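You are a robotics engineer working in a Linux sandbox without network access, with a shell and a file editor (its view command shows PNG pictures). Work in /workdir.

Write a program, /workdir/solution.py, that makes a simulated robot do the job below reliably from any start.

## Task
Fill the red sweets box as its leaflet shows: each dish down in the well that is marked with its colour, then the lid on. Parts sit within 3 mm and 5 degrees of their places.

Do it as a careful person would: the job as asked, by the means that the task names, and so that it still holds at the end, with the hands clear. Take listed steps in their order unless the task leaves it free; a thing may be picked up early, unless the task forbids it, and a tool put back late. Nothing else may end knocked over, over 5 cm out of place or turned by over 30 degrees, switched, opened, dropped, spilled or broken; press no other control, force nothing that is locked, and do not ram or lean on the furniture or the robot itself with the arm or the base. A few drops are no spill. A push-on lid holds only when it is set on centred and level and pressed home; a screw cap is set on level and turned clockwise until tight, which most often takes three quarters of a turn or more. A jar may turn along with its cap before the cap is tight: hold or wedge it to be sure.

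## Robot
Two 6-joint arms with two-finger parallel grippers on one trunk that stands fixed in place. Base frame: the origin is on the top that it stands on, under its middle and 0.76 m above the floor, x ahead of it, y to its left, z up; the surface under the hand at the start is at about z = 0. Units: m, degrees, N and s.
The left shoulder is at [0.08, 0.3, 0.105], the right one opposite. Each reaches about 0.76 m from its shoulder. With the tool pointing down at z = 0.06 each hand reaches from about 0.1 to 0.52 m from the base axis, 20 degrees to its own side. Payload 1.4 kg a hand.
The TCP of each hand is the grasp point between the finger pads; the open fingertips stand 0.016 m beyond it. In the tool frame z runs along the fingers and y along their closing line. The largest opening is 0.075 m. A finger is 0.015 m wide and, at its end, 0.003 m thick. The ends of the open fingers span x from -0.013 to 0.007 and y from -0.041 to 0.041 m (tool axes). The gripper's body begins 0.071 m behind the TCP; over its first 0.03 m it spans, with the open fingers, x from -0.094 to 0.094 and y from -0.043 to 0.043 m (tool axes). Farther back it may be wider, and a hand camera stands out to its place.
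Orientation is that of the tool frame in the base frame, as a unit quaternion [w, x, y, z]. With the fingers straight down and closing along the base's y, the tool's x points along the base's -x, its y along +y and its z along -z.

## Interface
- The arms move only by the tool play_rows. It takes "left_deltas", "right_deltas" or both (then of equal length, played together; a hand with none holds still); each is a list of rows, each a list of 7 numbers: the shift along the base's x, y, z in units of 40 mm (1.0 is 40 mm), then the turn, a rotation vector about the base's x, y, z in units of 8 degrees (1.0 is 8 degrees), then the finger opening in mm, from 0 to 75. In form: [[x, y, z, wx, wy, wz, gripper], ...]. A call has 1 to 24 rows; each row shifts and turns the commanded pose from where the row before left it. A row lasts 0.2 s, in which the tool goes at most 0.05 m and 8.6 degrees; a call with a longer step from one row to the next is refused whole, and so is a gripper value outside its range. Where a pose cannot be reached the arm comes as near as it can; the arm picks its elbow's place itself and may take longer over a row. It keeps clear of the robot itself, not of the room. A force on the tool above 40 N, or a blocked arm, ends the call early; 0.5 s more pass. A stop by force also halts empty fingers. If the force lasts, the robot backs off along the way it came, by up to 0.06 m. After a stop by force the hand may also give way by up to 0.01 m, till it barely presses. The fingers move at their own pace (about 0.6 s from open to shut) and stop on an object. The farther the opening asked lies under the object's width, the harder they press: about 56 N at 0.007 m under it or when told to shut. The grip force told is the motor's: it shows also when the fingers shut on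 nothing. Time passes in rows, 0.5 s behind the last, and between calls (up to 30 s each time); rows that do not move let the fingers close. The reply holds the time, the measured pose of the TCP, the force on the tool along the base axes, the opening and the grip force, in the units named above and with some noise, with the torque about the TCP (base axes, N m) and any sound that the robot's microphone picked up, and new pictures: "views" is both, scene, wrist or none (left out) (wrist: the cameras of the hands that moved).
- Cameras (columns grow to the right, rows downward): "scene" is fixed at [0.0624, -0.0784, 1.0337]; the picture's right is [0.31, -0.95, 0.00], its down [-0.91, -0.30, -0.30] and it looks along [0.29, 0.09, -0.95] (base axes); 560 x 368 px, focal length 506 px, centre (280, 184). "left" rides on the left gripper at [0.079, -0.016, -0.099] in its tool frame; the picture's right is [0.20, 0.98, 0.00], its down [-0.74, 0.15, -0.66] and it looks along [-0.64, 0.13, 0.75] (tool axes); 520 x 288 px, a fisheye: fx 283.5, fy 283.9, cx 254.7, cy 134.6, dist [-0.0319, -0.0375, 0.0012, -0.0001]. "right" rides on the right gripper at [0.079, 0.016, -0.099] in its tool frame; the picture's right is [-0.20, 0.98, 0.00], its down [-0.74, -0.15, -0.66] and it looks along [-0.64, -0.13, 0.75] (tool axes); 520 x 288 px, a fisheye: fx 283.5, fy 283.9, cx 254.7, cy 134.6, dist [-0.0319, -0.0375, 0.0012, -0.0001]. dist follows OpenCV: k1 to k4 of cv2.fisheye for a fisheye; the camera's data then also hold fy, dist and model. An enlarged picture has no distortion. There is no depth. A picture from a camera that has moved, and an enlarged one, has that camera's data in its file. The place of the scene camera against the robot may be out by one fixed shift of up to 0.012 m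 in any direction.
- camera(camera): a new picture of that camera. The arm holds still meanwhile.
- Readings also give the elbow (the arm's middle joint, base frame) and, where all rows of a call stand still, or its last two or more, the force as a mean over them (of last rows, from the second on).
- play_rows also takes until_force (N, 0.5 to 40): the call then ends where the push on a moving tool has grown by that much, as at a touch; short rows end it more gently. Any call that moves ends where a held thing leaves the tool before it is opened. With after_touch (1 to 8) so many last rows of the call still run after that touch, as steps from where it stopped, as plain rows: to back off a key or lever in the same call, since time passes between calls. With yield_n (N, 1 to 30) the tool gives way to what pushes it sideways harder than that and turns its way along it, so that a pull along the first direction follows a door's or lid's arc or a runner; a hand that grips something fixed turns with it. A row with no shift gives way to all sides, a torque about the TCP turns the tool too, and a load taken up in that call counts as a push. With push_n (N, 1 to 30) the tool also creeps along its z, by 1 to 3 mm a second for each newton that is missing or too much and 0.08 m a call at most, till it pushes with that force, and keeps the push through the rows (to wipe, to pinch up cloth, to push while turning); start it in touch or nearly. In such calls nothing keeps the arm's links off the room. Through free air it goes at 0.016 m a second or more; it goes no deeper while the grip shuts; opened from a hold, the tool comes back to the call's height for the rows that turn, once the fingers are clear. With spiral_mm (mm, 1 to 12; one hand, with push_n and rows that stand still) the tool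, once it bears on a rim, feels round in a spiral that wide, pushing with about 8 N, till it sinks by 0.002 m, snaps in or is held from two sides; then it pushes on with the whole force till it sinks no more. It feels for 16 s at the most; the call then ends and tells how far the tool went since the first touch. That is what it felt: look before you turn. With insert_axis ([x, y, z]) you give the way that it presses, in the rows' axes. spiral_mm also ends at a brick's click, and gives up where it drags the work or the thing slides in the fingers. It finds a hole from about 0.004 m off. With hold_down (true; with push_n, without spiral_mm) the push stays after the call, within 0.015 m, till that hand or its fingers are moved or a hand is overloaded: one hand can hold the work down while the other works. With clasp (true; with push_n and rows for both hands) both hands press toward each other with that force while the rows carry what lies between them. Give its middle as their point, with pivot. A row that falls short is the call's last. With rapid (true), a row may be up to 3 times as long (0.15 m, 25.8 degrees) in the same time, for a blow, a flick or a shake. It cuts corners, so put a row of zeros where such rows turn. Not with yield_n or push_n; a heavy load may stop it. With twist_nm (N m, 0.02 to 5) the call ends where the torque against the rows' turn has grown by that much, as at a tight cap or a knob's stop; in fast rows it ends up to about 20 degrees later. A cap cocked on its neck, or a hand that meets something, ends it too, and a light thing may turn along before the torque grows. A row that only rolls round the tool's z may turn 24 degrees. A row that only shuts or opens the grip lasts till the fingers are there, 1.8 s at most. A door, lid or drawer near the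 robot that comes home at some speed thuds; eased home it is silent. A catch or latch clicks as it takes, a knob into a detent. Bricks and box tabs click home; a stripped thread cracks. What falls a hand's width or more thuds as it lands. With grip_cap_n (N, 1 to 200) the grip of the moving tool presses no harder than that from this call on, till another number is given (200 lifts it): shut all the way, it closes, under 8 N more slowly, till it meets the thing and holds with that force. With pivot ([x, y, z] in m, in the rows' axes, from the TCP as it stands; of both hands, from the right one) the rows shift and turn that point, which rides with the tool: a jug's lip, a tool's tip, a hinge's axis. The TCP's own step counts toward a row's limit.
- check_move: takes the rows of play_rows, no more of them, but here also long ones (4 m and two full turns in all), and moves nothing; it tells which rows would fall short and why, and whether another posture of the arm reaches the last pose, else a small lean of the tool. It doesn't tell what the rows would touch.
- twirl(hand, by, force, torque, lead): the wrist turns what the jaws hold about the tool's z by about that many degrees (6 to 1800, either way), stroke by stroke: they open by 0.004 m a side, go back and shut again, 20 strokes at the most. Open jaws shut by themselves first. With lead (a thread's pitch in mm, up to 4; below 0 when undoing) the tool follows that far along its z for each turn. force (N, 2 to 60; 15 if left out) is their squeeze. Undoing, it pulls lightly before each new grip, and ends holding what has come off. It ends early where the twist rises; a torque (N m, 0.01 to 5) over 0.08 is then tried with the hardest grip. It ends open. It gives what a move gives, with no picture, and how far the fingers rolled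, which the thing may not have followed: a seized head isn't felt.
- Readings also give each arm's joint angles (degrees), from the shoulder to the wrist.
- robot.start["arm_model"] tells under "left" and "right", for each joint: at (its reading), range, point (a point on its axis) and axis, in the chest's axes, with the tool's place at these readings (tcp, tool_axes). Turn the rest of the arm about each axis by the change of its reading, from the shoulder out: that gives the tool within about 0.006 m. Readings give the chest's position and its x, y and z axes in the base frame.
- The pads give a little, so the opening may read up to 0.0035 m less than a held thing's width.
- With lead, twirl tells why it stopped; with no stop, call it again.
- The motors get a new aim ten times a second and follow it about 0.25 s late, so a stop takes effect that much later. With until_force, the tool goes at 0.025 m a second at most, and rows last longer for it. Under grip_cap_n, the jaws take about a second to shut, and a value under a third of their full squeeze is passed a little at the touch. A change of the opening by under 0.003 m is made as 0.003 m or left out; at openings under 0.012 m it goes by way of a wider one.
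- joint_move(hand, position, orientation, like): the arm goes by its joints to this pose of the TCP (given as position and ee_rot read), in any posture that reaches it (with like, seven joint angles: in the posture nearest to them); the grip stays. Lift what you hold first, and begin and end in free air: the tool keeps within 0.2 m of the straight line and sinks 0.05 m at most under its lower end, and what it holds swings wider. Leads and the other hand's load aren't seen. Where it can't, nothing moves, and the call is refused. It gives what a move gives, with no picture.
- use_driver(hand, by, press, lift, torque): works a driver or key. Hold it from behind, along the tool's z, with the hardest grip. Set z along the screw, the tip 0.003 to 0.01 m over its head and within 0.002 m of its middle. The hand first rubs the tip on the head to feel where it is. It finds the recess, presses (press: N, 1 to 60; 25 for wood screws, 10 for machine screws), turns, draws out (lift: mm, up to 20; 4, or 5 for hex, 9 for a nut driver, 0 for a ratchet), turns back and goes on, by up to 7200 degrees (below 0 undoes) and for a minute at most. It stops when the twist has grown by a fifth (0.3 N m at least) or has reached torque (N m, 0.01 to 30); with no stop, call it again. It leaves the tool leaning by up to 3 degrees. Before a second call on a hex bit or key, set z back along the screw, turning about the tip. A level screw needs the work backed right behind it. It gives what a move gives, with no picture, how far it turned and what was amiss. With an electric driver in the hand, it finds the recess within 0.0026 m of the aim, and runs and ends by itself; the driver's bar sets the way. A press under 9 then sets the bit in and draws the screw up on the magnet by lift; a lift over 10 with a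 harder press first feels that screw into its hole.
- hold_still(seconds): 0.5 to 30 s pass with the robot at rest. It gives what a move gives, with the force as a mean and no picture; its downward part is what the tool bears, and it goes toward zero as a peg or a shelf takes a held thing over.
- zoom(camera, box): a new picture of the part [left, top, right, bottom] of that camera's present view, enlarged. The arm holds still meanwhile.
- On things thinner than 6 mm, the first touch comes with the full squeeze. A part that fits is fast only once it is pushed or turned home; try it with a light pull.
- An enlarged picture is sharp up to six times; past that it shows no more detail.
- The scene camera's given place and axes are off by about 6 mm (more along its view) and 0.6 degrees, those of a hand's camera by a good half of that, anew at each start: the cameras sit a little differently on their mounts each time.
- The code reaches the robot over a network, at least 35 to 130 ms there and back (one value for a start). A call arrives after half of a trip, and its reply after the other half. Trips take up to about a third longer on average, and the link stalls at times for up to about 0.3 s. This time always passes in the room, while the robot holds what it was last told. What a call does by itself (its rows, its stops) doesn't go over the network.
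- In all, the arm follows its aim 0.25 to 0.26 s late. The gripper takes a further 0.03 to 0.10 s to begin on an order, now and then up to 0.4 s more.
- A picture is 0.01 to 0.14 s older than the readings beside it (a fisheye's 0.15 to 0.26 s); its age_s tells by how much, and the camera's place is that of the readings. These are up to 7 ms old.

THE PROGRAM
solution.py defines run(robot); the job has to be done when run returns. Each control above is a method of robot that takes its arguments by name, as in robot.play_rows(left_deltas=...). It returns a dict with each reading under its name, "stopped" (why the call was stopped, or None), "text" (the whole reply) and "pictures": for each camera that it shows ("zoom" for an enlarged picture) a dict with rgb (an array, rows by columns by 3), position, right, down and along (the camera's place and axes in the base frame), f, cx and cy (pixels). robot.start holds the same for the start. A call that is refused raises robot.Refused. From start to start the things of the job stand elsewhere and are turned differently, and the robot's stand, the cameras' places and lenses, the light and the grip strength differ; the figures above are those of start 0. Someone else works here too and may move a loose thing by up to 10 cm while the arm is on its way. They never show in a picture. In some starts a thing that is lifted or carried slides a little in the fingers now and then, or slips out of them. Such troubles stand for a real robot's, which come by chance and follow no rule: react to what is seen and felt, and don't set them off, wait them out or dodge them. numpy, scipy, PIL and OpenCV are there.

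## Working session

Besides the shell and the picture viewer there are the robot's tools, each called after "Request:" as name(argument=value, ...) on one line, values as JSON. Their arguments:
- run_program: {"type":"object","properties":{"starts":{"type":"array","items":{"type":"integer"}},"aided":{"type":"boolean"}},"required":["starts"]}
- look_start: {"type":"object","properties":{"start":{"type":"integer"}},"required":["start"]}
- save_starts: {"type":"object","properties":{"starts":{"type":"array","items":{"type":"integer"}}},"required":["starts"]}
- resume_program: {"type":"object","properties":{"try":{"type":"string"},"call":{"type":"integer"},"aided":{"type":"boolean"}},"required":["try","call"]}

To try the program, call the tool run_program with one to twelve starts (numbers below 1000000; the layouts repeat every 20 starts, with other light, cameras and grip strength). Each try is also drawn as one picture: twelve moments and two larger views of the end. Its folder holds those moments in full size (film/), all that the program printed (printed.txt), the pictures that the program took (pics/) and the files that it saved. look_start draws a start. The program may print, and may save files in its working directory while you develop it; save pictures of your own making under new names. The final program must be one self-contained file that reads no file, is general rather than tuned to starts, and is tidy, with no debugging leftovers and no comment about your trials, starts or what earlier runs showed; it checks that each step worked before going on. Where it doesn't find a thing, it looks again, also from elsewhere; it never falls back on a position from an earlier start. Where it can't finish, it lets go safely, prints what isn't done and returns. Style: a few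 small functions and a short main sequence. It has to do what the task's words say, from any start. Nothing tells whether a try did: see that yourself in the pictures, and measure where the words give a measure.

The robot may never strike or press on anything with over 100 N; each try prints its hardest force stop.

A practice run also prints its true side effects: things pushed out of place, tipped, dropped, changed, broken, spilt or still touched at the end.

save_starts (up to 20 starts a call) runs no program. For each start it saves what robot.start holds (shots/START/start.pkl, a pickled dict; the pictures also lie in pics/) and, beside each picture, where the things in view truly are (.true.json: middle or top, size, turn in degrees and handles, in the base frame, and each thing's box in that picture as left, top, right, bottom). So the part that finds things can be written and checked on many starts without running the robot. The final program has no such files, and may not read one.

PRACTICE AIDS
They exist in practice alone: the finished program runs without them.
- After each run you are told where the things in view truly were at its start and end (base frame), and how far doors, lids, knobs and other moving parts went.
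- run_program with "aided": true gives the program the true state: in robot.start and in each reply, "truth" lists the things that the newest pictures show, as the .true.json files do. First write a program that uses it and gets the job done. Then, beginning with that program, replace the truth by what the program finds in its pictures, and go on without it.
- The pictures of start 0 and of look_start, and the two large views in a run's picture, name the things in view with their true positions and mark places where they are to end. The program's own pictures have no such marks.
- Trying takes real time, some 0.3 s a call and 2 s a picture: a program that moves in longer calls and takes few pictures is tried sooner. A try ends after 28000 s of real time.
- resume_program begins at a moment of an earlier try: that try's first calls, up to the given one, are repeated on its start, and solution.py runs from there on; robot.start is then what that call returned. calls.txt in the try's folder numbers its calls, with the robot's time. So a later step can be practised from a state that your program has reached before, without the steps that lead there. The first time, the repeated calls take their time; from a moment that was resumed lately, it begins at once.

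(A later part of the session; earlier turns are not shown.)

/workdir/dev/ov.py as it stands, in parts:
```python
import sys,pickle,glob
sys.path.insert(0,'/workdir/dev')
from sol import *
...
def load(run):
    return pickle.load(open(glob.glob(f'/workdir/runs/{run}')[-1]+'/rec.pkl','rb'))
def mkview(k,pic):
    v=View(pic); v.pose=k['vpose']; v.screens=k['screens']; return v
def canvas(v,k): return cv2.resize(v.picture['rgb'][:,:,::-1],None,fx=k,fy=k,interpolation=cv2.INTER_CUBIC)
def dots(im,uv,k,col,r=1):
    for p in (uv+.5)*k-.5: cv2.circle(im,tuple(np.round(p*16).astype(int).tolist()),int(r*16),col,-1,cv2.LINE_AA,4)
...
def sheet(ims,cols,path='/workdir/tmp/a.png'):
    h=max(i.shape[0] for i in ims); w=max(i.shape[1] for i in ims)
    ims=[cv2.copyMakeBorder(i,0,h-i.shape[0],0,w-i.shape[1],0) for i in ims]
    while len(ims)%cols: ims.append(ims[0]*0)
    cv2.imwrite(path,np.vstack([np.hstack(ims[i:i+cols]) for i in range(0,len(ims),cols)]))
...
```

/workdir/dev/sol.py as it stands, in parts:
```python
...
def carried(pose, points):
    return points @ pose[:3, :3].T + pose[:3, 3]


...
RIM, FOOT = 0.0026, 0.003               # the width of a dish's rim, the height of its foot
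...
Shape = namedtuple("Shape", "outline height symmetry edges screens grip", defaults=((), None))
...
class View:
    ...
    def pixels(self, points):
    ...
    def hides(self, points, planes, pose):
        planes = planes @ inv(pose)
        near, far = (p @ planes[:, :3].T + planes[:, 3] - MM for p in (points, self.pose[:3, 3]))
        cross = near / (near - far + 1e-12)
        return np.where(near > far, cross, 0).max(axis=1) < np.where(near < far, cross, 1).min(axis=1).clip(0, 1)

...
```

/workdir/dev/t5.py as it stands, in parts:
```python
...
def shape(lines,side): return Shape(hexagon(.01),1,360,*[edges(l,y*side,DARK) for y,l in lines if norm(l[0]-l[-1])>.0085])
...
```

View /workdir/runs/028_start5/film.png

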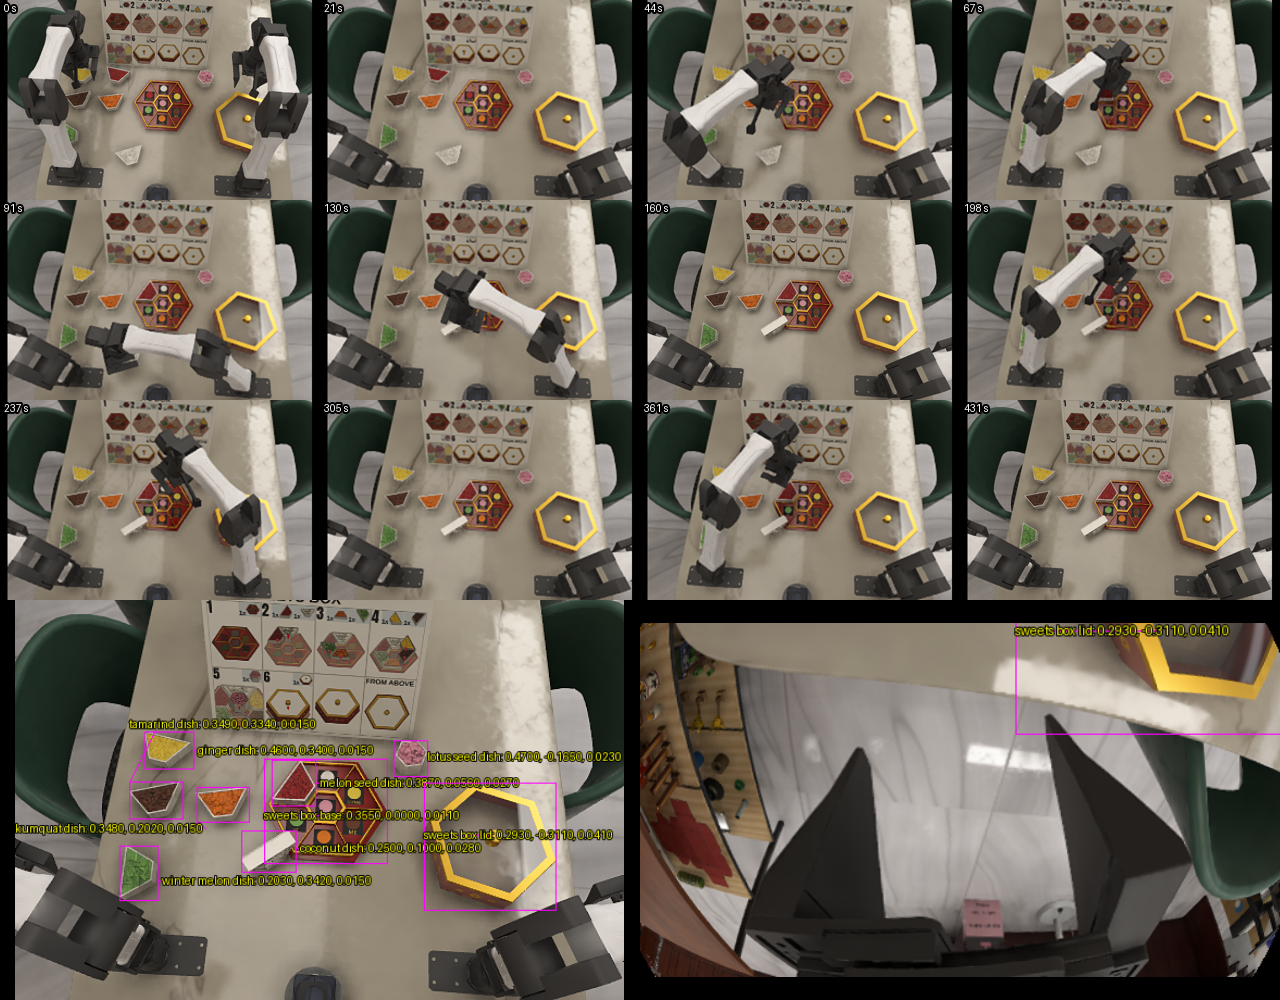

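```bash
cd /workdir && cat > dev/t40.py <<'E'
import sys; sys.path.insert(0,'/workdir/dev')
from ov import *
def wire(im,v,shape,p,k,col):
    low, high = (carried(p, np.c_[shape.outline, np.full(len(shape.outline), z)]) for z in (FOOT, shape.height))
    for i,(a,b) in enumerate([*zip(high, high[1:]),*zip(low, low[1:]),*zip(low[1:], high[1:])]):
        w=a+(b-a)*np.linspace(.1,.9,7)[:,None]; w=w[~v.hides(w,shape.screens[0],p)]
        if len(w): dots(im,v.pixels(w),k,col,1.0)
ims=[]
for run in sorted(glob.glob('/workdir/runs/'+sys.argv[1]+'_*')):
    for nm,a,pic in load(run.split('/')[-1]):
        if nm=='sight' and a['name']=='snap':
            v=mkview(a,pic); im=canvas(v,1); sh=Shape(*a['shape'])
            wire(im,v,sh,a['before'],1,(0,0,255)); wire(im,v,sh,a['pose'],1,(255,0,0))
            cv2.putText(im,run[-7:]+' '+str(a['n']),(5,20),0,.7,(0,255,255),2); ims.append(im)
sheet(ims[:9],3)
E
python3 dev/t40.py 028; awk '/^ *\[148 /,/^ *\[150 /' runs/028_start1/log.txt | cut -c1-260; awk '/^ *\[167 /,/^ *\[174 /' runs/028_start1/log.txt | cut -c1-200
```

```text
    [148 285s] snap 0.61 [ 10.9 -10.5   4. ]
    [149 289s] left 4 rows d [ 38.2   9.3 -66.7] [-0.1  0.2 -3.6] -> [213.5 140.   53.2] F [-0.2, 0.8, 0.0] gap 0.075 {'until_force': 12} stopped in row 4 (left hand): the force on the tool changed by as much as was asked; the commanded pose now lies on the ro
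    [149 289s] ! SETBACK turn_over the fingers do not get round it
  [149 289s] ! SETBACK bring the fingers do not get round it
[149 289s] > bring orange
  [151 289s] < plan left direct=False grasp yaw -90 lean -60 goal (309.5,203.2,12.6 yaw 90.0 tilt 21.7,-12.5)
  [151 289s] > find_again 
    [152 294s] left 20 rows d [ 4.4 37.3 89.6] [-49.5  15.5  70.2] -> [216.3 176.7 144.3] F [1.0, -1.2, 0.1] gap 0.075  
    [154 300s] left 13 rows d [-54.7 -49.   -1.5] [-0.9 -3.3 59.9] -> [161.9 126.4 141.9] F [0.1, 0.0, 0.0] gap 0.075  
    [156 306s] left 19 rows d [ 90.1 117.7   0.9] [  -0.8    5.  -120. ] -> [252.2 244.6 142.9] F [0.4, 1.1, 1.0] gap 0.075  
    [158 314s] left 24 rows d [ -81.9 -113.6   -0.1] [-14.9  11.4 160.2] -> [170.3 131.  143.1] F [-0.5, -0.2, -1.0] gap 0.075  
    [159 314s] left 1 rows d [0. 0. 0.] [-0. -0.  0.] -> [170.  131.  143.1] F [0.3, -0.1, 0.0] gap 0.075  
    [161 322s] left 24 rows d [68.6 79.1 -0.3] [  18.7   -6.2 -159.7] -> [238.4 209.8 142.5] F [1.0, -2.1, 0.5] gap 0.075  
    [162 324s] left 7 rows d [12.4 24.8  0. ] [ -6.7  -5.1 -43.5] -> [252.5 235.4 142.9] F [0.4, -1.3, 0.0] gap 0.075  
    [163 324s] toppled? 0.48 (207.1,99.3,25.9 TOPPLED 90 axis -0.03,-1.00) [206.6  84.3  25.9] -0.48
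    [163 324s] toppled? 0.65 (237.1,166.3,25.9 TOPPLED 90 axis -0.47,-0.88) [230.1 153.1  25.9] 0.57
    [163 324s] toppled? 0.52 (337.7,172.3,33.9 TOPPLED 90 axis 0.99,-0.10) [352.6 170.7  33.9] -0.39
    [163 324s] toppled? 0.71 (233.1,164.3,25.9 TOPPLED 90 axis -0.47,-0.88) [226.1 151.1  25.9] 0.48
    [163 324s] toppled? 0.63 (230.9,168.3,25.9 TOPPLED 90 axis -0.47,-0.88) [223.8 155.1  25.9] -0.62
  [163 324s] < find_again ('(230.9,168.3,25.9 TOPPLED 90 axis -0.47,-0.88)', {'name': 'kumquat dish', 'centre': [0.219, 0.146, 0.03], 'size': [0.101, 0.056, 0.03], 'yaw': -30.0, 'tilt': 90, 'foot_top_z': [-0.028, 0.088]})
  [165 324s] < plan left direct=False grasp yaw -90 lean -60 goal (309.5,203.2,12.6 yaw 90.0 tilt 21.7,-12.5)
  [165 324s] > turn_over 
    [166 340s] left 12 rows d [-66.2 -91.5 -26. ] [ 13.3 -36.1  31.9] -> [184.9 145.5 117.7] F [-0.2, 0.4, 0.2] gap 0.075  
    [167 340s] snap 0.65 [ 11.3 -12.8   4. ]
    [168 344s] left 4 rows d [ 39.2  -1.9 -70.5] [ 0.2  0.1 -5.9] -> [224.1 141.9  46.8] F [0.0, -0.2, 0.7] gap 0.075 {'until_force': 12} 
    [169 346s] left 3 rows d [0. 0. 0.] [0. 0. 0.] -> [224.3 141.8  46.4] F [0.4, 1.1, 0.0] gap 0.0555  
    [170 351s] left 24 rows d [ 69.7  51.1 106.4] [-51.8  -9.5  85.5] -> [292.6 192.3 151.4] F [0.7, -1.3, -0.2] gap 0.0555  
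    [171 352s] left 4 rows d [  7.3   5.4 -43.1] [-3.4 -5.3  8.9] -> [299.7 198.3 109.1] F [0.3, -0.3, -0.8] gap 0.0555  
    [172 356s] left 3 rows d [  0.   0. -75.] [0. 0. 0.] -> [301.3 197.8  37.1] F [-1.3, -1.4, 3.1] gap 0.0555 {'until_force': 8} 
    [173 358s] left 3 rows d [0. 0. 0.] [0. 0. 0.] -> [301.4 197.5  37.3] F [-0.7, -1.0, -0.2] gap 0.075  
    [174 360s] left 2 rows d [-28.2  -6.2  34.5] [ 0.1 -0.1 -0. ] -> [274.5 192.   68.3] F [0.7, 0.5, -1.1] gap 0.075 {'until_force': 15} 
[174 360s] < bring ('orange', 'None')
[174 360s] > bring orange
  [175 360s] < plan left direct=False grasp yaw -90 lean -0 goal (280.0,200.0,0.0 yaw 150.0 tilt 0.0,0.0)
  [176 363s] left 10 rows d [16.  11.2 36.5] [-10.6  38.1   8.3] -> [288.7 204.  106.1] F [0.7, -0.7, 0.7] gap 0.0699  
  [177 363s] sight orange True (298.7,204.6,-2.8 yaw 91.9 tilt 0.0,-0.6) shares 0.67 1.00 1.00 0.68 1.00 0.76 0.69 1.00 1.00 0.81  ([0.297, 0.2, 0.015], 93.0, 0)
  [177 363s] is_it orange True rim 1.00 1.00 [0.55, 0.6, 0.07]
  [178 363s] > pick_up 
    [178 363s] > steer 
      [179 363s] sight orange True (298.3,204.8,-1.3 yaw 91.9 tilt 0.1,-0.6) shares 1.00  ([0.297, 0.2, 0.015], 93.0, 0)
      [180 366s] left 2 rows d [  5.6   0.3 -42.6] [-0.2  0.   1.8] -> [295.9 203.6  63.6] F [0.1, -0.9, 0.6] gap 0.0699 {'until_force': 15} 
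      [181 366s] sight orange True (298.7,204.3,-2.2 yaw 91.9 tilt -0.1,-0.6) shares 1.00  ([0.297, 0.2, 0.015], 93.0, 0)
    [182 368s] left 2 rows d [ -1.2   0.2 -30.9] [-0.   0.   0.4] -> [294.7 205.1  32.9] F [0.1, -0.2, 0.1] gap 0.0699 {'until_force': 12} 
    [183 370s] left 3 rows d [0. 0. 0.] [0. 0. 0.] -> [294.5 205.2  32.5] F [1.6, -0.5, 2.4] gap 0.0555  
    [184 371s] left 3 rows d [ 0.   0.  72.2] [-0. -0.  0.] -> [296.  205.  103.2] F [-0.3, 0.6, -2.1] gap 0.0555  
      [185 371s] sight orange True (299.5,205.2,69.0 yaw 91.7 tilt -0.3,-0.5) shares 0.89 0.86 0.88 0.89 0.89 0.89 0.89 0.89 0.89 0.59 0.65  ([0.298, 0.201, 0.085], 93.0, 0)
    [185 371s] < watch_load reset (299.5,205.2,69.0 yaw 91.7 tilt -0.3,-0.5)
  [185 371s] > set_down 
    [186 374s] left 11 rows d [-17.8  -7.8   1. ] [ 0.5 -1.7 58.3] -> [277.8 195.8 104.2] F [-0.2, -0.2, -0.4] gap 0.0555  
      [187 374s] sight orange True (279.6,198.5,70.1 yaw 149.9 tilt 0.1,-0.2) shares 0.90 0.90 0.90 0.90 0.89 0.89 0.89 0.87 0.87 0.73 0.59  ([0.279, 0.195, 0.088], 151.0, 1)
    [188 378s] left 3 rows d [ -0.1   0.  -75. ] [-0.1 -0.2 -0. ] -> [276.2 198.1  31.3] F [0.5, -1.2, 0.4] gap 0.0555 {'until_force': 8} stopped in row 3 (left hand): the force on the tool changed by as much as was asked; the commanded pose now lies on the ro
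    [189 380s] left 3 rows d [0. 0. 0.] [0. 0. 0.] -> [275.9 197.8  31.2] F [-0.1, 0.2, 0.2] gap 0.0654  
    [190 381s] left 2 rows d [ 0. -0. 50.] [ 0. -0.  0.] -> [276.  197.4  81.4] F [-0.6, 0.8, -0.6] gap 0.0654  
[190 381s] < bring ('orange', 'None')
[190 381s] > bring orange
  [191 381s] < plan left direct=True grasp yaw 90 lean -0 goal (-64.3,0.0,12.0 yaw 180.0 tilt 0.0,0.0)
  [192 386s] left 24 rows d [10.6 14.2 46.4] [  -2.2    3.8 -145.6] -> [288.  211.2 128.7] F [1.4, 0.0, 0.2] gap 0.0705  
  [193 388s] left 6 rows d [  2.5   3.4 -23. ] [ -0.7   0.9 -34.7] -> [289.  214.  106.3] F [0.8, -0.9, -0.5] gap 0.0705  
  [194 388s] sight orange True (282.3,202.7,-2.2 yaw 150.1 tilt -0.6,-0.0) shares 0.69 1.00 0.68 0.67 0.76 0.71 0.78 1.00 0.69 1.00  ([0.278, 0.197, 0.015], 151.0, 0)
  [194 388s] is_it orange True rim 1.00 1.00 [0.55, 0.63, 0.07]
  [195 388s] > pick_up 
    [195 388s] > steer 
      [196 388s] sight orange True (282.5,202.5,-0.3 yaw 150.2 tilt -0.6,0.1) shares 1.00  ([0.278, 0.197, 0.015], 151.0, 0)
      [197 391s] left 2 rows d [ -4.7  -8.3 -41.7] [-0.2 -0.3  0.3] -> [283.6 207.8  63.2] F [-0.3, -0.5, 1.3] gap 0.0705 {'until_force': 15} 
      [198 391s] sight orange True (281.3,201.6,-1.2 yaw 150.1 tilt -0.8,-0.1) shares 1.00  ([0.278, 0.197, 0.015], 151.0, 0)
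      [199 392s] left 1 rows d [-0.4 -3.1  0.4] [0.  0.  0.1] -> [284.1 204.1  63.8] F [-1.2, 0.8, -1.1] gap 0.0705  
      [200 392s] sight orange True (282.6,200.9,0.4 yaw 150.1 tilt -0.7,0.0) shares 1.00  ([0.278, 0.197, 0.015], 151.0, 0)
    [201 394s] left 1 rows d [  0.3  -0.  -28.5] [0.  0.  0.1] -> [285.2 203.4  35.5] F [-0.5, -0.2, 0.3] gap 0.0705 {'until_force': 12} 
    [202 396s] left 3 rows d [0. 0. 0.] [0. 0. 0.] -> [285.  203.7  35.4] F [1.1, -1.4, 0.5] gap 0.0552  
    [203 397s] left 3 rows d [ 0.   0.  69.6] [-0. -0. -0.] -> [284.6 204.1 104.1] F [0.1, 0.4, -1.4] gap 0.0552  
      [204 397s] sight orange True (282.6,200.6,67.8 yaw 150.6 tilt -0.4,0.8) shares 0.90 0.90 0.67 0.90 0.90 0.92 0.92 0.94 0.93 0.73 0.59  ([0.279, 0.196, 0.084], 151.0, 1)
    [204 397s] < watch_load reset (282.6,200.6,67.8 yaw 150.6 tilt -0.4,0.8)
  [204 397s] > lower_into_box 
    [205 400s] left 13 rows d [   8.5 -197.4    2.2] [ 0.5 -1.2 28.9] -> [293.6   4.4 106.7] F [-1.0, 2.3, -2.3] gap 0.0552  
      [206 400s] sight orange True (293.4,0.5,71.2 yaw 179.2 tilt -0.1,0.2) shares 0.99  ([0.289, -0.003, 0.084], 180.0, 0)
    [206 400s] sight box True (359.3,3.3,3.4 yaw -1.0 tilt 0.3,-0.6) shares 0.96 REL (0.9,3.8,56.1 yaw 0.2 tilt 0.3,-0.3) [0.289, -0.003, 0.084] t0 ([0.355, 0.0, 0.011], 0.0, 0)
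    [207 401s] left 1 rows d [0.7 3.6 1.9] [ 0.3 -0.3 -0.3] -> [294.1   7.6 108.1] F [1.3, -2.0, 0.1] gap 0.0552  
    [207 401s] > steer 
        [208 401s] sight orange True (293.9,3.8,72.5 yaw 179.5 tilt -0.3,0.2) shares 0.98  ([0.288, -0.001, 0.084], 180.0, 1)
      [208 401s] sight box True (361.1,5.1,4.2 yaw -0.8 tilt 0.2,-0.7) shares 0.97 REL (2.1,2.1,56.9 yaw 0.2 tilt -0.0,-0.5) [0.288, -0.001, 0.084] t1 ([0.355, 0.0, 0.011], 0.0, 0)
      [209 403s] left 1 rows d [  2.1   2.1 -20.8] [-0.  -0.4 -0.2] -> [295.8  10.5  88.3] F [1.8, -1.5, -0.6] gap 0.0552 {'until_force': 15} 
        [210 403s] sight orange True (295.7,6.7,52.6 yaw 179.2 tilt -0.4,0.6) shares 0.98  ([0.289, 0.002, 0.065], 180.0, 1)
      [210 403s] sight box True (361.9,4.3,3.2 yaw -0.8 tilt 0.1,-0.8) shares 0.98 REL (1.2,-1.5,38.2 yaw -0.0 tilt -0.2,-0.3) [0.289, 0.002, 0.065] t1 ([0.355, 0.0, 0.011], 0.0, 0)
    [210 403s] > steer 
        [211 403s] sight orange True (295.7,6.8,52.6 yaw 179.2 tilt -0.4,0.6) shares 0.98  ([0.289, 0.002, 0.065], 180.0, 1)
      [211 403s] sight box True (361.7,4.1,3.6 yaw -0.9 tilt 0.1,-0.9) shares 0.97 REL (1.0,-1.7,37.9 yaw 0.0 tilt -0.3,-0.3) [0.289, 0.002, 0.065] t1 ([0.355, 0.0, 0.011], 0.0, 0)
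      [212 405s] left 1 rows d [  1.2  -1.5 -22.9] [-0.3 -0.3 -0. ] -> [296.7   9.6  65.5] F [-1.0, 0.9, -0.8] gap 0.0552 {'until_force': 15} 
      [213 405s] sight box True (360.2,3.9,2.6 yaw -0.7 tilt 0.3,-0.6) shares 0.91 0.90 0.91 0.91 0.91 REL (-1.0,-1.1,15.8 yaw -0.1 tilt 0.2,0.2) [0.291, 0.002, 0.042] t0 ([0.355, 0.0, 0.011], 0.0, 0)
      [214 406s] left 1 rows d [-0.9 -1.2 -0.8] [0.2 0.2 0.1] -> [296.1   8.7  64.3] F [-1.0, 0.9, -2.0] gap 0.0552  
      [215 406s] sight box True (359.2,3.3,3.8 yaw -0.9 tilt 0.4,-0.7) shares 0.95 REL (-1.6,-0.7,13.5 yaw -0.1 tilt 0.2,0.2) [0.291, 0.001, 0.041] t0 ([0.355, 0.0, 0.011], 0.0, 0)
      [216 407s] left 1 rows d [-1.5 -0.8  1.5] [0.2 0.2 0.1] -> [294.5   6.7  65.7] F [0.3, 0.6, -0.8] gap 0.0552  
      [217 407s] sight box True (358.8,2.9,3.6 yaw -0.9 tilt 0.3,-0.6) shares 0.91 0.91 0.91 0.91 0.91 REL (-0.2,0.8,15.0 yaw -0.2 tilt -0.0,0.1) [0.29, 0.0, 0.042] t1 ([0.355, 0.0, 0.011], 0.0, 0)
    [218 408s] left 1 rows d [  0.   0. -17.] [-0.  0. -0.] -> [295.3   7.5  50.6] F [1.8, -0.8, 4.8] gap 0.0552 {'until_force': 10} 
    [219 408s] sight box True (359.1,3.0,3.4 yaw -0.8 tilt 0.4,-0.7) shares 0.91 0.92 0.91 0.92 0.92 REL (-0.8,0.2,0.1 yaw -0.2 tilt 0.0,0.4) [0.291, 0.0, 0.028] t1 ([0.355, 0.0, 0.011], 0.0, 0)
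  [220 411s] left 3 rows d [0. 0. 0.] [0. 0. 0.] -> [295.4   7.4  50.8] F [-0.6, -0.3, 0.4] gap 0.0654  
  [221 412s] left 2 rows d [ 0.  0. 50.] [ 0.  0. -0.] -> [295.6   8.   98.1] F [-0.9, 0.8, 0.2] gap 0.0654  
  [221 412s] > check_seat 
    [222 412s] sight orange True (296.0,4.7,17.4 yaw 178.9 tilt 0.0,0.7) shares 0.99  ([0.291, 0.0, 0.027], 180.0, 0)
    [222 412s] sight box True (359.7,3.9,6.2 yaw -0.9 tilt 0.4,-0.6) shares 0.93 REL (-0.7,0.1,-0.1 yaw -0.1 tilt 0.4,0.1) [0.291, 0.0, 0.027] t0 ([0.355, 0.0, 0.011], 0.0, 0)
[222 412s] < bring ('orange', '(-0.7,-0.1,0.0 yaw -0.2 tilt 0.0,0.0)')
[222 412s] > bring green
  [223 412s] < plan left direct=True grasp yaw 90 lean 10 goal (-32.1,55.7,12.0 yaw 120.0 tilt 0.0,0.0)
  [224 418s] left 24 rows d [-21.3 267.3  29.7] [  2.6   2.7 153.3] -> [272.7 277.3 128.6] F [0.4, -0.8, 0.5] gap 0.0702  
  [225 419s] left 5 rows d [ -3.9  48.6 -20.9] [-1.1  0.1 27.9] -> [269.5 327.  108.8] F [-0.2, 1.0, 0.5] gap 0.0702  
  [226 419s] sight green True (265.9,329.6,-5.0 yaw -2.8 tilt -1.1,-1.4) shares 1.00  ([0.267, 0.332, 0.015], -2.0, 0)
  [226 419s] is_it green True rim 1.00 1.00 [-0.35, 0.49, -0.24]
  [227 419s] > pick_up 
    [227 419s] > steer 
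      [228 419s] sight green True (265.9,329.7,-2.9 yaw -2.9 tilt -1.0,-1.4) shares 1.00  ([0.267, 0.332, 0.015], -2.0, 0)
      [229 422s] left 2 rows d [ -4.4   0.7 -46.3] [-0.3  0.2 -2.9] -> [265.  325.9  61.5] F [-1.1, 0.1, -0.3] gap 0.0702 {'until_force': 15} 
      [230 422s] sight green True (265.4,330.3,-4.5 yaw -2.9 tilt -0.1,0.4) shares 1.00  ([0.267, 0.332, 0.015], -2.0, 0)
    [231 424s] left 2 rows d [  0.5   1.9 -30.6] [ 0.   0.  -0.4] -> [265.2 326.7  31.1] F [-0.3, -1.4, 0.7] gap 0.0702 {'until_force': 12} 
    [232 425s] left 3 rows d [0. 0. 0.] [0. 0. 0.] -> [264.9 327.2  30.7] F [-0.9, -1.5, -0.2] gap 0.0555  
    [233 426s] left 3 rows d [ 0.   0.  74.5] [ 0. -0.  0.] -> [264.3 328.2 103.9] F [0.7, 0.5, -1.2] gap 0.0555  
      [234 426s] sight green True (264.5,331.8,69.8 yaw -2.7 tilt 0.3,0.6) shares 0.95  ([0.267, 0.333, 0.088], -2.0, 0)
    [234 426s] < watch_load reset (264.5,331.8,69.8 yaw -2.7 tilt 0.3,0.6)
  [234 426s] > lower_into_box 
    [235 432s] left 24 rows d [  46.  -183.6    0.3] [  -2.8    3.5 -163.7] -> [310.7 143.6 105.5] F [-0.5, 0.2, -1.4] gap 0.0555  
    [236 435s] left 11 rows d [ 20.9 -83.4   0. ] [ -0.3   2.  -74.4] -> [330.7  62.5 104.1] F [0.9, -0.9, -1.1] gap 0.0555  
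      [237 435s] sight green True (328.0,60.9,70.0 yaw 119.3 tilt -0.7,0.8) shares 0.98  ([0.322, 0.058, 0.082], 120.0, 1)
    [237 435s] sight box True (360.8,3.1,3.2 yaw -0.7 tilt 0.7,-1.5) shares 0.96 REL (2.2,-1.6,54.9 yaw 0.0 tilt 1.0,0.2) [0.322, 0.058, 0.082] t1 ([0.355, 0.0, 0.011], 0.0, 0)
    [238 436s] left 1 rows d [-0.8 -3.1  3.1] [ 0.7 -0.8 -0. ] -> [330.4  59.1 108.1] F [-1.4, 0.8, -1.8] gap 0.0555  
    [238 436s] > steer 
        [239 436s] sight green True (328.1,57.9,73.9 yaw 118.9 tilt -1.5,0.6) shares 0.98  ([0.322, 0.055, 0.086], 120.0, 0)
      [239 436s] sight box True (361.5,2.8,3.2 yaw -0.7 tilt 0.8,-1.9) shares 0.94 REL (-0.1,-0.4,59.0 yaw -0.4 tilt 0.6,0.1) [0.322, 0.055, 0.086] t0 ([0.355, 0.0, 0.011], 0.0, 0)
      [240 437s] left 1 rows d [  0.2   0.  -23. ] [ 0.4 -0.5  0.4] -> [330.1  57.7  86.4] F [0.0, 0.1, -1.5] gap 0.0555 {'until_force': 15} 
        [241 437s] sight green True (327.9,56.9,52.3 yaw 119.3 tilt -2.2,-0.1) shares 0.98  ([0.322, 0.054, 0.065], 120.0, 1)
      [241 437s] sight box True (360.1,2.8,3.2 yaw -0.8 tilt 0.6,-1.3) shares 0.96 REL (-1.5,0.5,37.2 yaw 0.1 tilt -0.6,-0.0) [0.322, 0.054, 0.065] t1 ([0.355, 0.0, 0.011], 0.0, 0)
    [241 437s] > steer 
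        [242 437s] sight green True (327.9,56.9,52.3 yaw 119.3 tilt -2.1,-0.0) shares 0.99  ([0.322, 0.054, 0.065], 120.0, 1)
      [242 437s] sight box True (360.2,2.7,3.4 yaw -0.7 tilt 0.6,-1.3) shares 0.96 REL (-1.4,0.5,37.0 yaw 0.0 tilt -0.6,-0.0) [0.322, 0.054, 0.065] t1 ([0.355, 0.0, 0.011], 0.0, 0)
      [243 439s] left 1 rows d [  0.5   1.8 -22. ] [-0.3  0.5 -0. ] -> [330.9  61.4  65. ] F [0.5, -0.1, -1.5] gap 0.0555 {'until_force': 15} 
      [244 439s] sight box True (360.8,4.7,3.3 yaw -0.5 tilt 0.7,-1.3) shares 0.93 REL (0.1,-0.1,15.6 yaw 0.1 tilt -0.2,0.0) [0.322, 0.056, 0.043] t1 ([0.355, 0.0, 0.011], 0.0, 0)
    [245 441s] left 1 rows d [  0.    0.  -17.6] [-0. -0.  0.] -> [330.9  60.8  49.3] F [0.3, -2.0, 7.9] gap 0.0555 {'until_force': 10} 
< truncated lines 135-239 >
      [315 523s] right 1 rows d [-0.2  3.4  0.9] [-0.4 -0.6 -0.1] -> [ 463.8 -171.    73.4] F [1.3, 0.8, 0.0] gap 0.0699  
      [316 523s] sight pink True (468.3,-167.1,-2.2 yaw 5.8 tilt 0.7,0.3) shares 0.91 0.94 0.92 0.92 0.91 0.90 0.91 0.75 0.76 0.75 0.75  ([0.47, -0.165, 0.023], 10.0, 0)
    [317 525s] right 1 rows d [ -0.4  -0.4 -28.7] [0.1 0.  0. ] -> [ 462.9 -171.    48.1] F [-0.4, -0.2, 0.2] gap 0.0699 {'until_force': 12} 
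    [318 526s] right 3 rows d [0. 0. 0.] [0. 0. 0.] -> [ 463.1 -171.4   47.4] F [0.4, 0.8, 2.2] gap 0.0552  
    [319 528s] right 3 rows d [-0.  -0.  72.2] [-0.  0.  0.] -> [ 462.1 -170.8  115.3] F [-1.7, -0.3, -2.3] gap 0.0552  
      [320 528s] sight pink True (467.4,-167.3,64.8 yaw 5.3 tilt -0.1,0.3) shares 0.83 0.78 0.78 0.82 0.82 0.82 0.83 0.84 0.53 0.63 0.48  ([0.468, -0.165, 0.09], 10.0, 0)
    [320 528s] < watch_load reset (467.4,-167.3,64.8 yaw 5.3 tilt -0.1,0.3)
  [322 534s] right 24 rows d [-91.1 386.9  45.4] [ 51.   28.6 -12.7] -> [371.7 213.8 161.7] F [2.0, 1.0, -0.4] gap 0.0552  
  [323 535s] right 6 rows d [ -9.1  38.7 -91.5] [ 6.   0.4 -1.4] -> [363.7 254.1  68.6] F [-0.1, -0.2, -0.1] gap 0.0552  
  [323 535s] #### DROP pink (352.1,299.1,48.9 TOPPLED 67 axis 0.35,-0.85)
  [324 537s] right 3 rows d [0. 0. 0.] [0. 0. 0.] -> [363.9 254.8  69.6] F [-0.7, -0.2, 0.2] gap 0.075  
  [325 538s] right 2 rows d [  1.  -47.3  16. ] [ 0.2  0.  -0. ] -> [366.2 206.9  86. ] F [2.7, 2.5, 0.0] gap 0.075  
  [326 539s] right 2 rows d [-0. -0. 50.] [-0.  0.  0.] -> [365.6 206.1 135.3] F [-0.5, 0.0, -0.6] gap 0.075  
  [326 539s] > find_again 
    [327 542s] right 15 rows d [-101.1  -86.8    5.4] [-47.3 -39.7  43. ] -> [263.5 121.4 141.8] F [-0.4, -1.1, -0.9] gap 0.075  
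    [329 546s] right 11 rows d [69.2 10.  -1.1] [  2.8 -15.   58.9] -> [333.3 129.5 142.5] F [-1.8, -2.3, -0.9] gap 0.075  
  [330 546s] < find_again ('(339.6,319.0,-1.3 yaw 7.5 tilt 1.5,1.3)', {'name': 'lotus seed dish', 'centre': [0.325, 0.332, 0.023], 'size': [0.065, 0.056, 0.046], 'yaw': -79.0, 'tilt': 0, 'foot_top_z': [0.0, 0.046]})
  [330 546s] ! SETBACK bring (forced drop)
[330 546s] > bring pink
    [331 552s] right 24 rows d [ -79.1 -381.8   -1.8] [  -8.9   12.1 -133.8] -> [ 253.6 -252.1  140.3] F [1.4, 1.1, 1.1] gap 0.075  
    [332 556s] right 14 rows d [-134.2 -197.7    0. ] [  7.7  -0.5 -61.1] -> [ 119.4 -450.6  140. ] F [0.0, -0.9, 0.0] gap 0.075  
  [333 556s] < plan left direct=True grasp yaw -30 lean -10 goal (0.0,0.0,12.0 yaw 0.0 tilt 0.0,0.0)
  [334 560s] left 18 rows d [ 193.4 -120.5  -26.7] [  2.5  -6.3 -92.8] -> [311.6 329.9 117.1] F [-0.4, -0.5, 1.3] gap 0.0696  
  [335 560s] sight pink True (324.5,334.3,-3.4 yaw 10.1 tilt 0.8,0.5) shares 0.32 1.00 0.51 0.58 1.00 1.00 0.35 1.00 0.48 0.63  ([0.325, 0.332, 0.023], 11.0, 0)
  [336 560s] < plan left direct=True grasp yaw -30 lean -10 goal (0.0,0.0,12.0 yaw 0.0 tilt 0.0,0.0)
  [337 561s] left 1 rows d [-16.3  14.   -3.7] [-0.8 -1.1  2.6] -> [295.7 343.9 112.4] F [1.4, 0.2, 0.6] gap 0.0696  
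  [338 561s] sight pink True (323.9,334.5,-3.1 yaw 10.1 tilt 0.6,-0.1) shares 1.00  ([0.325, 0.332, 0.023], 11.0, 0)
  [338 561s] is_it pink True rim 1.00 1.00 [0.35, -0.2, -0.05]
  [338 561s] > pick_up 
    [338 561s] > steer 
      [339 561s] sight pink True (324.8,333.4,-2.8 yaw 10.1 tilt 0.6,0.0) shares 0.98  ([0.325, 0.332, 0.023], 11.0, 0)
      [340 564s] left 2 rows d [ 24.2  -9.2 -35.2] [-0.7 -0.6  0.1] -> [320.7 334.7  78.7] F [0.1, 0.3, 0.7] gap 0.0696 {'until_force': 15} 
      [341 564s] sight pink True (325.1,333.1,-2.9 yaw 10.3 tilt 0.8,0.1) shares 0.99  ([0.325, 0.332, 0.023], 11.0, 0)
    [342 566s] left 2 rows d [ -0.4  -0.5 -31.6] [0.1 0.  0.3] -> [319.5 333.8  46.8] F [0.1, 0.0, 0.2] gap 0.0696 {'until_force': 12} 
    [343 567s] left 3 rows d [0. 0. 0.] [0. 0. 0.] -> [319.7 333.8  46.8] F [0.2, 0.7, 0.3] gap 0.0555  
    [344 568s] left 3 rows d [ 0.   0.  72.9] [ 0.  0. -0.] -> [320.6 333.9 118.8] F [-0.1, -0.2, -3.0] gap 0.0555  
      [345 568s] sight pink True (325.3,332.5,69.7 yaw 10.7 tilt 1.0,0.3) shares 0.89 0.85 0.85 0.89 0.89 0.89 0.69 0.72 0.57 0.77 0.60  ([0.325, 0.331, 0.095], 11.0, 0)
    [345 568s] < watch_load reset (325.3,332.5,69.7 yaw 10.7 tilt 1.0,0.3)
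  [345 568s] > lower_into_box 
    [346 574s] left 21 rows d [  33.  -327.3    0.2] [ -0.4  -1.6 -11.5] -> [351.4   6.2 117. ] F [-1.4, 0.5, -1.9] gap 0.0555  
      [347 574s] sight pink True (355.9,3.1,68.0 yaw -1.1 tilt -0.1,0.0) shares 0.92 0.86 0.86 0.91 0.92 0.91 0.91 0.82 0.53 0.61 0.68  ([0.352, -0.001, 0.09], -1.0, 0)
    [347 574s] sight box True (358.5,3.6,1.1 yaw -0.4 tilt -0.1,-0.2) shares 0.97 REL (-2.2,-0.7,54.9 yaw -0.4 tilt -0.1,0.2) [0.352, -0.001, 0.09] t0 ([0.355, 0.0, 0.011], 0.0, 0)
    [348 575s] left 1 rows d [2.1 0.6 3.1] [ 0.1 -0.2  0.4] -> [353.4   6.7 119.8] F [-1.0, 0.3, -1.8] gap 0.0555  
    [348 575s] > steer 
        [349 575s] sight pink True (358.1,3.4,70.7 yaw -0.9 tilt -0.3,-0.1) shares 0.89 0.89 0.89 0.89 0.89 0.89 0.67 0.75 0.61 0.68 0.62  ([0.353, -0.001, 0.093], 0.0, 0)
      [349 575s] sight box True (359.6,4.0,1.4 yaw -0.4 tilt -0.1,-0.3) shares 0.97 REL (-0.9,-0.7,57.4 yaw -0.4 tilt -0.1,0.0) [0.353, -0.001, 0.093] t0 ([0.355, 0.0, 0.011], 0.0, 0)
      [350 577s] left 1 rows d [  1.    0.5 -21.4] [ 0.1 -0.   0.4] -> [354.3   8.1  99.1] F [1.8, -2.1, -0.6] gap 0.0555 {'until_force': 15} 
        [351 577s] sight pink True (358.7,4.8,50.0 yaw -0.4 tilt -0.3,0.2) shares 1.00  ([0.354, 0.001, 0.072], 0.0, 0)
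      [351 577s] sight box True (359.2,4.1,0.6 yaw -0.4 tilt -0.2,-0.3) shares 0.98 REL (0.1,0.6,37.5 yaw -0.1 tilt 0.1,0.2) [0.354, 0.001, 0.072] t0 ([0.355, 0.0, 0.011], 0.0, 0)
    [351 577s] > steer 
        [352 577s] sight pink True (358.7,4.7,50.0 yaw -0.4 tilt -0.4,0.2) shares 0.98  ([0.354, 0.001, 0.072], 0.0, 0)
      [352 577s] sight box True (359.3,4.0,1.5 yaw -0.4 tilt -0.2,-0.3) shares 0.98 REL (-0.1,0.7,36.5 yaw -0.1 tilt 0.0,0.3) [0.354, 0.001, 0.072] t0 ([0.355, 0.0, 0.011], 0.0, 0)
      [353 578s] left 1 rows d [ -0.   -0.8 -21.6] [-0.  -0.3  0.1] -> [354.8   6.9  79.6] F [0.3, -0.7, -0.2] gap 0.0555 {'until_force': 15} 
      [354 578s] sight box True (358.2,3.5,0.8 yaw -0.5 tilt -0.1,-0.3) shares 0.97 REL (1.7,0.3,17.8 yaw 0.5 tilt 0.1,-0.0) [0.356, 0.0, 0.053] t0 ([0.355, 0.0, 0.011], 0.0, 0)
      [355 579s] left 1 rows d [-1.6 -0.2 -2.8] [-0.1  0.  -0.5] -> [353.5   7.1  75.1] F [3.4, -1.7, -0.8] gap 0.0555  
      [356 579s] sight box True (357.9,2.3,0.5 yaw -0.7 tilt -0.5,-0.5) shares 0.95 REL (0.8,1.5,13.6 yaw 0.2 tilt 0.3,0.1) [0.355, 0.001, 0.048] t0 ([0.355, 0.0, 0.011], 0.0, 0)
      [357 580s] left 1 rows d [-0.9 -1.2  1.4] [-0.3 -0.1 -0.2] -> [352.4   5.4  75.8] F [-0.5, 1.8, -2.2] gap 0.0555  
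      [358 580s] sight box True (357.2,1.8,2.2 yaw -0.8 tilt -0.3,-0.3) shares 0.95 REL (0.2,0.2,12.6 yaw 0.1 tilt 0.1,-0.1) [0.354, 0.0, 0.049] t0 ([0.355, 0.0, 0.011], 0.0, 0)
    [359 582s] left 1 rows d [  0.    0.  -14.6] [-0. -0. -0.] -> [353.    5.7  63.2] F [0.3, -0.4, -0.6] gap 0.0555 {'until_force': 10} 
    [360 582s] sight box True (357.4,2.9,0.7 yaw -0.7 tilt -0.2,-0.2) shares 0.96 REL (0.7,-0.4,1.4 yaw 0.1 tilt -0.0,-0.3) [0.354, 0.0, 0.037] t0 ([0.355, 0.0, 0.011], 0.0, 0)
  [361 583s] left 3 rows d [0. 0. 0.] [0. 0. 0.] -> [353.    5.6  61.6] F [0.8, -0.9, -0.2] gap 0.0654  
  [362 584s] left 2 rows d [ 0.  0. 50.] [-0.  0.  0.] -> [354.    4.9 111.6] F [-0.9, 1.4, -0.6] gap 0.0654  
  [362 584s] > check_seat 
    [363 584s] sight pink True (357.7,3.4,14.1 yaw -0.8 tilt -0.2,0.2) shares 1.00  ([0.355, 0.0, 0.035], 0.0, 0)
    [363 584s] sight box True (357.7,3.7,2.0 yaw -0.6 tilt -0.1,-0.2) shares 0.95 REL (-0.0,-0.3,0.0 yaw -0.2 tilt -0.0,0.4) [0.355, 0.0, 0.035] t0 ([0.355, 0.0, 0.011], 0.0, 0)
[363 584s] < bring ('pink', '(0.4,-0.3,0.0 yaw -0.1 tilt 0.0,0.0)')
[363 584s] > bring lid
    [364 590s] left 24 rows d [-130.8  406.9   31.2] [-1.5  8.2 83.1] -> [221.8 412.6 144. ] F [-0.9, -0.7, 0.3] gap 0.0654  
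    [365 592s] left 7 rows d [-103.2   38.2    0. ] [-2.2  1.  18.2] -> [120.6 450.5 143.9] F [0.8, 1.3, 0.6] gap 0.0654  
  [366 592s] < plan right direct=True grasp yaw 45 lean -20 goal (0.0,0.0,12.0 yaw 0.0 tilt 0.0,0.0)
  [367 596s] right 18 rows d [134.6 150.3  -0.5] [ -4.3 -18.7 102.4] -> [ 254.3 -300.3  139.4] F [-1.6, -0.5, -1.4] gap 0.0699  
  [368 596s] sight lid True (282.4,-274.8,-1.3 yaw -14.8 tilt -0.4,1.5) shares 0.63 0.99 0.63 0.61 0.67 0.65 0.40 0.75 0.99 0.97  ([0.283, -0.276, 0.041], -11.0, 0)
  [369 596s] > pick_up 
    [369 596s] > steer 
      [370 596s] sight lid True (282.8,-274.8,-2.0 yaw -14.8 tilt -0.4,1.5) shares 1.00  ([0.283, -0.276, 0.041], -11.0, 0)
      [371 600s] right 2 rows d [ 24.4  22.2 -32.6] [-0.7  0.1 -3.8] -> [ 277.5 -276.2  106.9] F [-1.5, -0.4, 0.2] gap 0.0699 {'until_force': 15} 
      [372 600s] sight lid True (281.2,-274.3,-1.9 yaw -14.7 tilt -0.3,1.3) shares 0.99  ([0.283, -0.276, 0.041], -11.0, 0)
      [373 601s] right 1 rows d [-0.6 -1.4  0. ] [-0.6 -0.1 -0.4] -> [ 277.2 -277.5  106.1] F [-0.3, -0.9, 0.1] gap 0.0699  
      [374 601s] sight lid True (281.5,-275.7,-1.6 yaw -14.9 tilt -0.6,1.1) shares 0.99  ([0.283, -0.276, 0.041], -11.0, 0)
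    [375 603s] right 1 rows d [ -0.2  -1.1 -28.8] [ 0.4 -0.1 -0.1] -> [ 276.6 -278.7   77.8] F [0.8, -0.6, 1.3] gap 0.0699 {'until_force': 12} 
    [376 604s] right 3 rows d [0. 0. 0.] [0. 0. 0.] -> [ 276.8 -278.7   77.9] F [-0.5, -0.1, 1.2] gap 0.0249  
    [377 606s] right 3 rows d [ 0.   0.  81.6] [0. 0. 0.] -> [ 273.9 -280.1  157.1] F [-0.3, -0.2, -3.3] gap 0.0249  
      [378 606s] sight lid True (278.1,-276.4,78.4 yaw -15.1 tilt -0.6,1.9) shares 1.00  ([0.279, -0.277, 0.12], -11.0, 1)
    [378 606s] < watch_load reset (278.1,-276.4,78.4 yaw -15.1 tilt -0.6,1.9)
  [378 606s] > lower_into_box 
    [379 610s] right 19 rows d [ 77.7 278.6   1.4] [-1.5 -1.5 14.5] -> [352.7  -3.  158. ] F [-2.3, -2.5, -4.2] gap 0.0249  
      [380 610s] sight lid True (359.0,1.9,79.5 yaw -0.6 tilt -0.3,-0.4) shares 1.00  ([0.356, 0.01, 0.12], 4.0, 1)
    [380 610s] sight box True (353.4,-7.5,-0.2 yaw -4.3 tilt 0.5,-0.1) shares 0.33 0.93 0.93 0.93 0.61 REL (4.9,10.5,67.6 yaw 3.6 tilt -0.8,-0.3) [0.356, 0.01, 0.12] t1 ([0.355, 0.0, 0.011], 0.0, 0)
    [381 612s] right 1 rows d [ -5.6 -10.9   0.2] [ 0.6  0.3 -3.7] -> [347.9 -14.2 158.3] F [1.8, 1.7, -1.6] gap 0.0249  
    [381 612s] > steer 
        [382 612s] sight lid True (353.6,-8.8,79.8 yaw -4.1 tilt 0.3,0.3) shares 0.98  ([0.35, 0.0, 0.119], 0.0, 0)
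      [382 612s] sight box True (355.6,-9.0,0.7 yaw -4.9 tilt 0.9,-0.1) shares 0.91 0.91 0.91 0.91 0.73 REL (-1.8,1.3,67.1 yaw 0.8 tilt -0.7,0.4) [0.35, 0.0, 0.119] t0 ([0.355, 0.0, 0.011], 0.0, 0)
      [383 614s] right 2 rows d [  1.1  -1.8 -31.3] [ 0.6 -0.5 -0.8] -> [349.1 -17.  127.5] F [-0.9, 0.6, -1.8] gap 0.0249 {'until_force': 15} 
        [384 614s] sight lid True (355.3,-11.0,49.1 yaw -4.9 tilt 0.8,0.1) shares 0.98  ([0.352, -0.004, 0.089], 0.0, 0)
      [384 614s] sight box True (355.8,-8.1,-0.1 yaw -4.7 tilt 0.7,0.3) shares 0.81 0.81 0.81 0.73 0.81 REL (-0.5,-2.3,37.3 yaw -0.2 tilt 0.1,-0.2) [0.352, -0.004, 0.089] t0 ([0.355, 0.0, 0.011], 0.0, 0)
      [385 616s] right 1 rows d [ 1.   2.3 -1.2] [-0.   0.2  0.2] -> [349.7 -15.6 126.6] F [-0.1, 0.8, -1.1] gap 0.0249  
        [386 616s] sight lid True (356.0,-9.6,48.2 yaw -4.8 tilt 0.8,-0.0) shares 0.98  ([0.353, -0.003, 0.088], 0.0, 1)
      [386 616s] sight box True (354.3,-7.2,0.9 yaw -3.9 tilt 1.7,0.7) shares 0.76 0.75 0.76 0.76 0.61 REL (1.3,-0.8,35.3 yaw -0.9 tilt -0.9,-0.8) [0.353, -0.003, 0.088] t1 ([0.355, 0.0, 0.011], 0.0, 0)
      [387 617s] right 1 rows d [-0.2 -0.6  0.7] [1.  0.7 0.9] -> [349.8 -15.4 126.2] F [0.6, 0.6, -2.7] gap 0.0249  
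      [388 617s] sight box True (355.1,-7.9,0.3 yaw -4.4 tilt 0.9,0.4) shares 0.78 0.78 0.78 0.58 0.79 REL (-0.1,0.5,35.5 yaw 0.3 tilt 0.8,0.2) [0.353, -0.002, 0.087] t1 ([0.355, 0.0, 0.011], 0.0, 0)
    [388 617s] > steer 
      [389 617s] sight box True (354.9,-7.7,0.2 yaw -4.4 tilt 0.8,0.4) shares 0.77 0.77 0.77 0.77 0.77 REL (0.1,0.3,35.6 yaw 0.3 tilt 0.8,0.2) [0.353, -0.002, 0.087] t1 ([0.355, 0.0, 0.011], 0.0, 0)
      [390 620s] right 1 rows d [ -0.5   1.2 -20.5] [-0.9 -0.1 -0.2] -> [349.8 -14.3 107.7] F [0.6, 0.0, -1.9] gap 0.0249 {'until_force': 15} 
      [391 620s] sight box True (353.8,-7.2,-0.5 yaw -4.4 tilt 0.6,0.5) shares 0.92 0.92 0.92 0.92 0.92 REL (1.2,0.0,17.8 yaw 0.1 tilt 0.5,0.1) [0.353, -0.002, 0.069] t0 ([0.355, 0.0, 0.011], 0.0, 0)
      [392 621s] right 1 rows d [-1.3  0.9 -2.8] [-0.6 -0.1 -0.1] -> [348.2 -13.1 106.3] F [0.0, -0.3, -2.9] gap 0.0249  
      [393 621s] sight box True (353.7,-6.7,-0.4 yaw -4.2 tilt 0.8,0.3) shares 0.90 0.90 0.90 0.56 0.90 REL (0.3,0.1,16.3 yaw 0.1 tilt 0.1,-0.2) [0.352, -0.001, 0.068] t0 ([0.355, 0.0, 0.011], 0.0, 0)
    [394 623s] right 1 rows d [  0.    0.  -18.3] [-0.  0. -0.] -> [349.6 -11.7  90.5] F [1.2, 0.3, 5.5] gap 0.0249 {'until_force': 10} 
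    [395 623s] sight box True (353.7,-6.8,-0.8 yaw -4.3 tilt 0.7,0.5) shares 0.95 REL (2.0,1.9,1.0 yaw 0.1 tilt 0.4,-0.5) [0.354, 0.0, 0.053] t0 ([0.355, 0.0, 0.011], 0.0, 0)
  [396 625s] right 3 rows d [0. 0. 0.] [0. 0. 0.] -> [349.8 -11.7  90.4] F [0.3, -0.1, 1.3] gap 0.0348  
  [397 626s] right 2 rows d [ 0. -0. 50.] [-0. -0.  0.] -> [350.7  -9.7 138.7] F [-2.0, -1.3, -1.8] gap 0.0348  
  [397 626s] > check_seat 
    [398 626s] sight lid True (354.8,-6.5,12.5 yaw -4.3 tilt 0.6,0.6) shares 1.00  ([0.354, 0.0, 0.053], 0.0, 0)
    [398 626s] sight box True (353.2,-7.5,0.4 yaw -4.2 tilt 0.6,0.5) shares 0.91 0.91 0.91 0.69 0.91 REL (1.4,1.3,0.1 yaw -0.0 tilt -0.0,0.0) [0.354, 0.0, 0.053] t0 ([0.355, 0.0, 0.011], 0.0, 0)
[398 626s] < bring ('lid', '(1.5,1.3,0.0 yaw -0.1 tilt 0.0,0.0)')
[399 632s] right 24 rows d [-128.4 -403.5    2. ] [  0.   15.5 -90.6] -> [ 221.7 -414.   138.4] F [-0.8, 1.1, -1.2] gap 0.0348  
[400 634s] right 7 rows d [-102.3  -36.8    0. ] [  3.4   1.1 -19.8] -> [ 120.3 -451.6  138.9] F [0.4, 0.2, 1.3] gap 0.0348  
[400 634s] cpu 134.872895347
    [167 340s] snap 0.65 [ 11.3 -12.8   4. ]
    [168 344s] left 4 rows d [ 39.2  -1.9 -70.5] [ 0.2  0.1 -5.9] -> [224.1 141.9  46.8] F [0.0, -0.2, 0.7] gap 0.075 {'until_force': 12} 
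    [169 346s] left 3 rows d [0. 0. 0.] [0. 0. 0.] -> [224.3 141.8  46.4] F [0.4, 1.1, 0.0] gap 0.0555  
    [170 351s] left 24 rows d [ 69.7  51.1 106.4] [-51.8  -9.5  85.5] -> [292.6 192.3 151.4] F [0.7, -1.3, -0.2] gap 0.0555  
    [171 352s] left 4 rows d [  7.3   5.4 -43.1] [-3.4 -5.3  8.9] -> [299.7 198.3 109.1] F [0.3, -0.3, -0.8] gap 0.0555  
    [172 356s] left 3 rows d [  0.   0. -75.] [0. 0. 0.] -> [301.3 197.8  37.1] F [-1.3, -1.4, 3.1] gap 0.0555 {'until_force': 8} 
    [173 358s] left 3 rows d [0. 0. 0.] [0. 0. 0.] -> [301.4 197.5  37.3] F [-0.7, -1.0, -0.2] gap 0.075  
    [174 360s] left 2 rows d [-28.2  -6.2  34.5] [ 0.1 -0.1 -0. ] -> [274.5 192.   68.3] F [0.7, 0.5, -1.1] gap 0.075 {'until_force': 15} 
```

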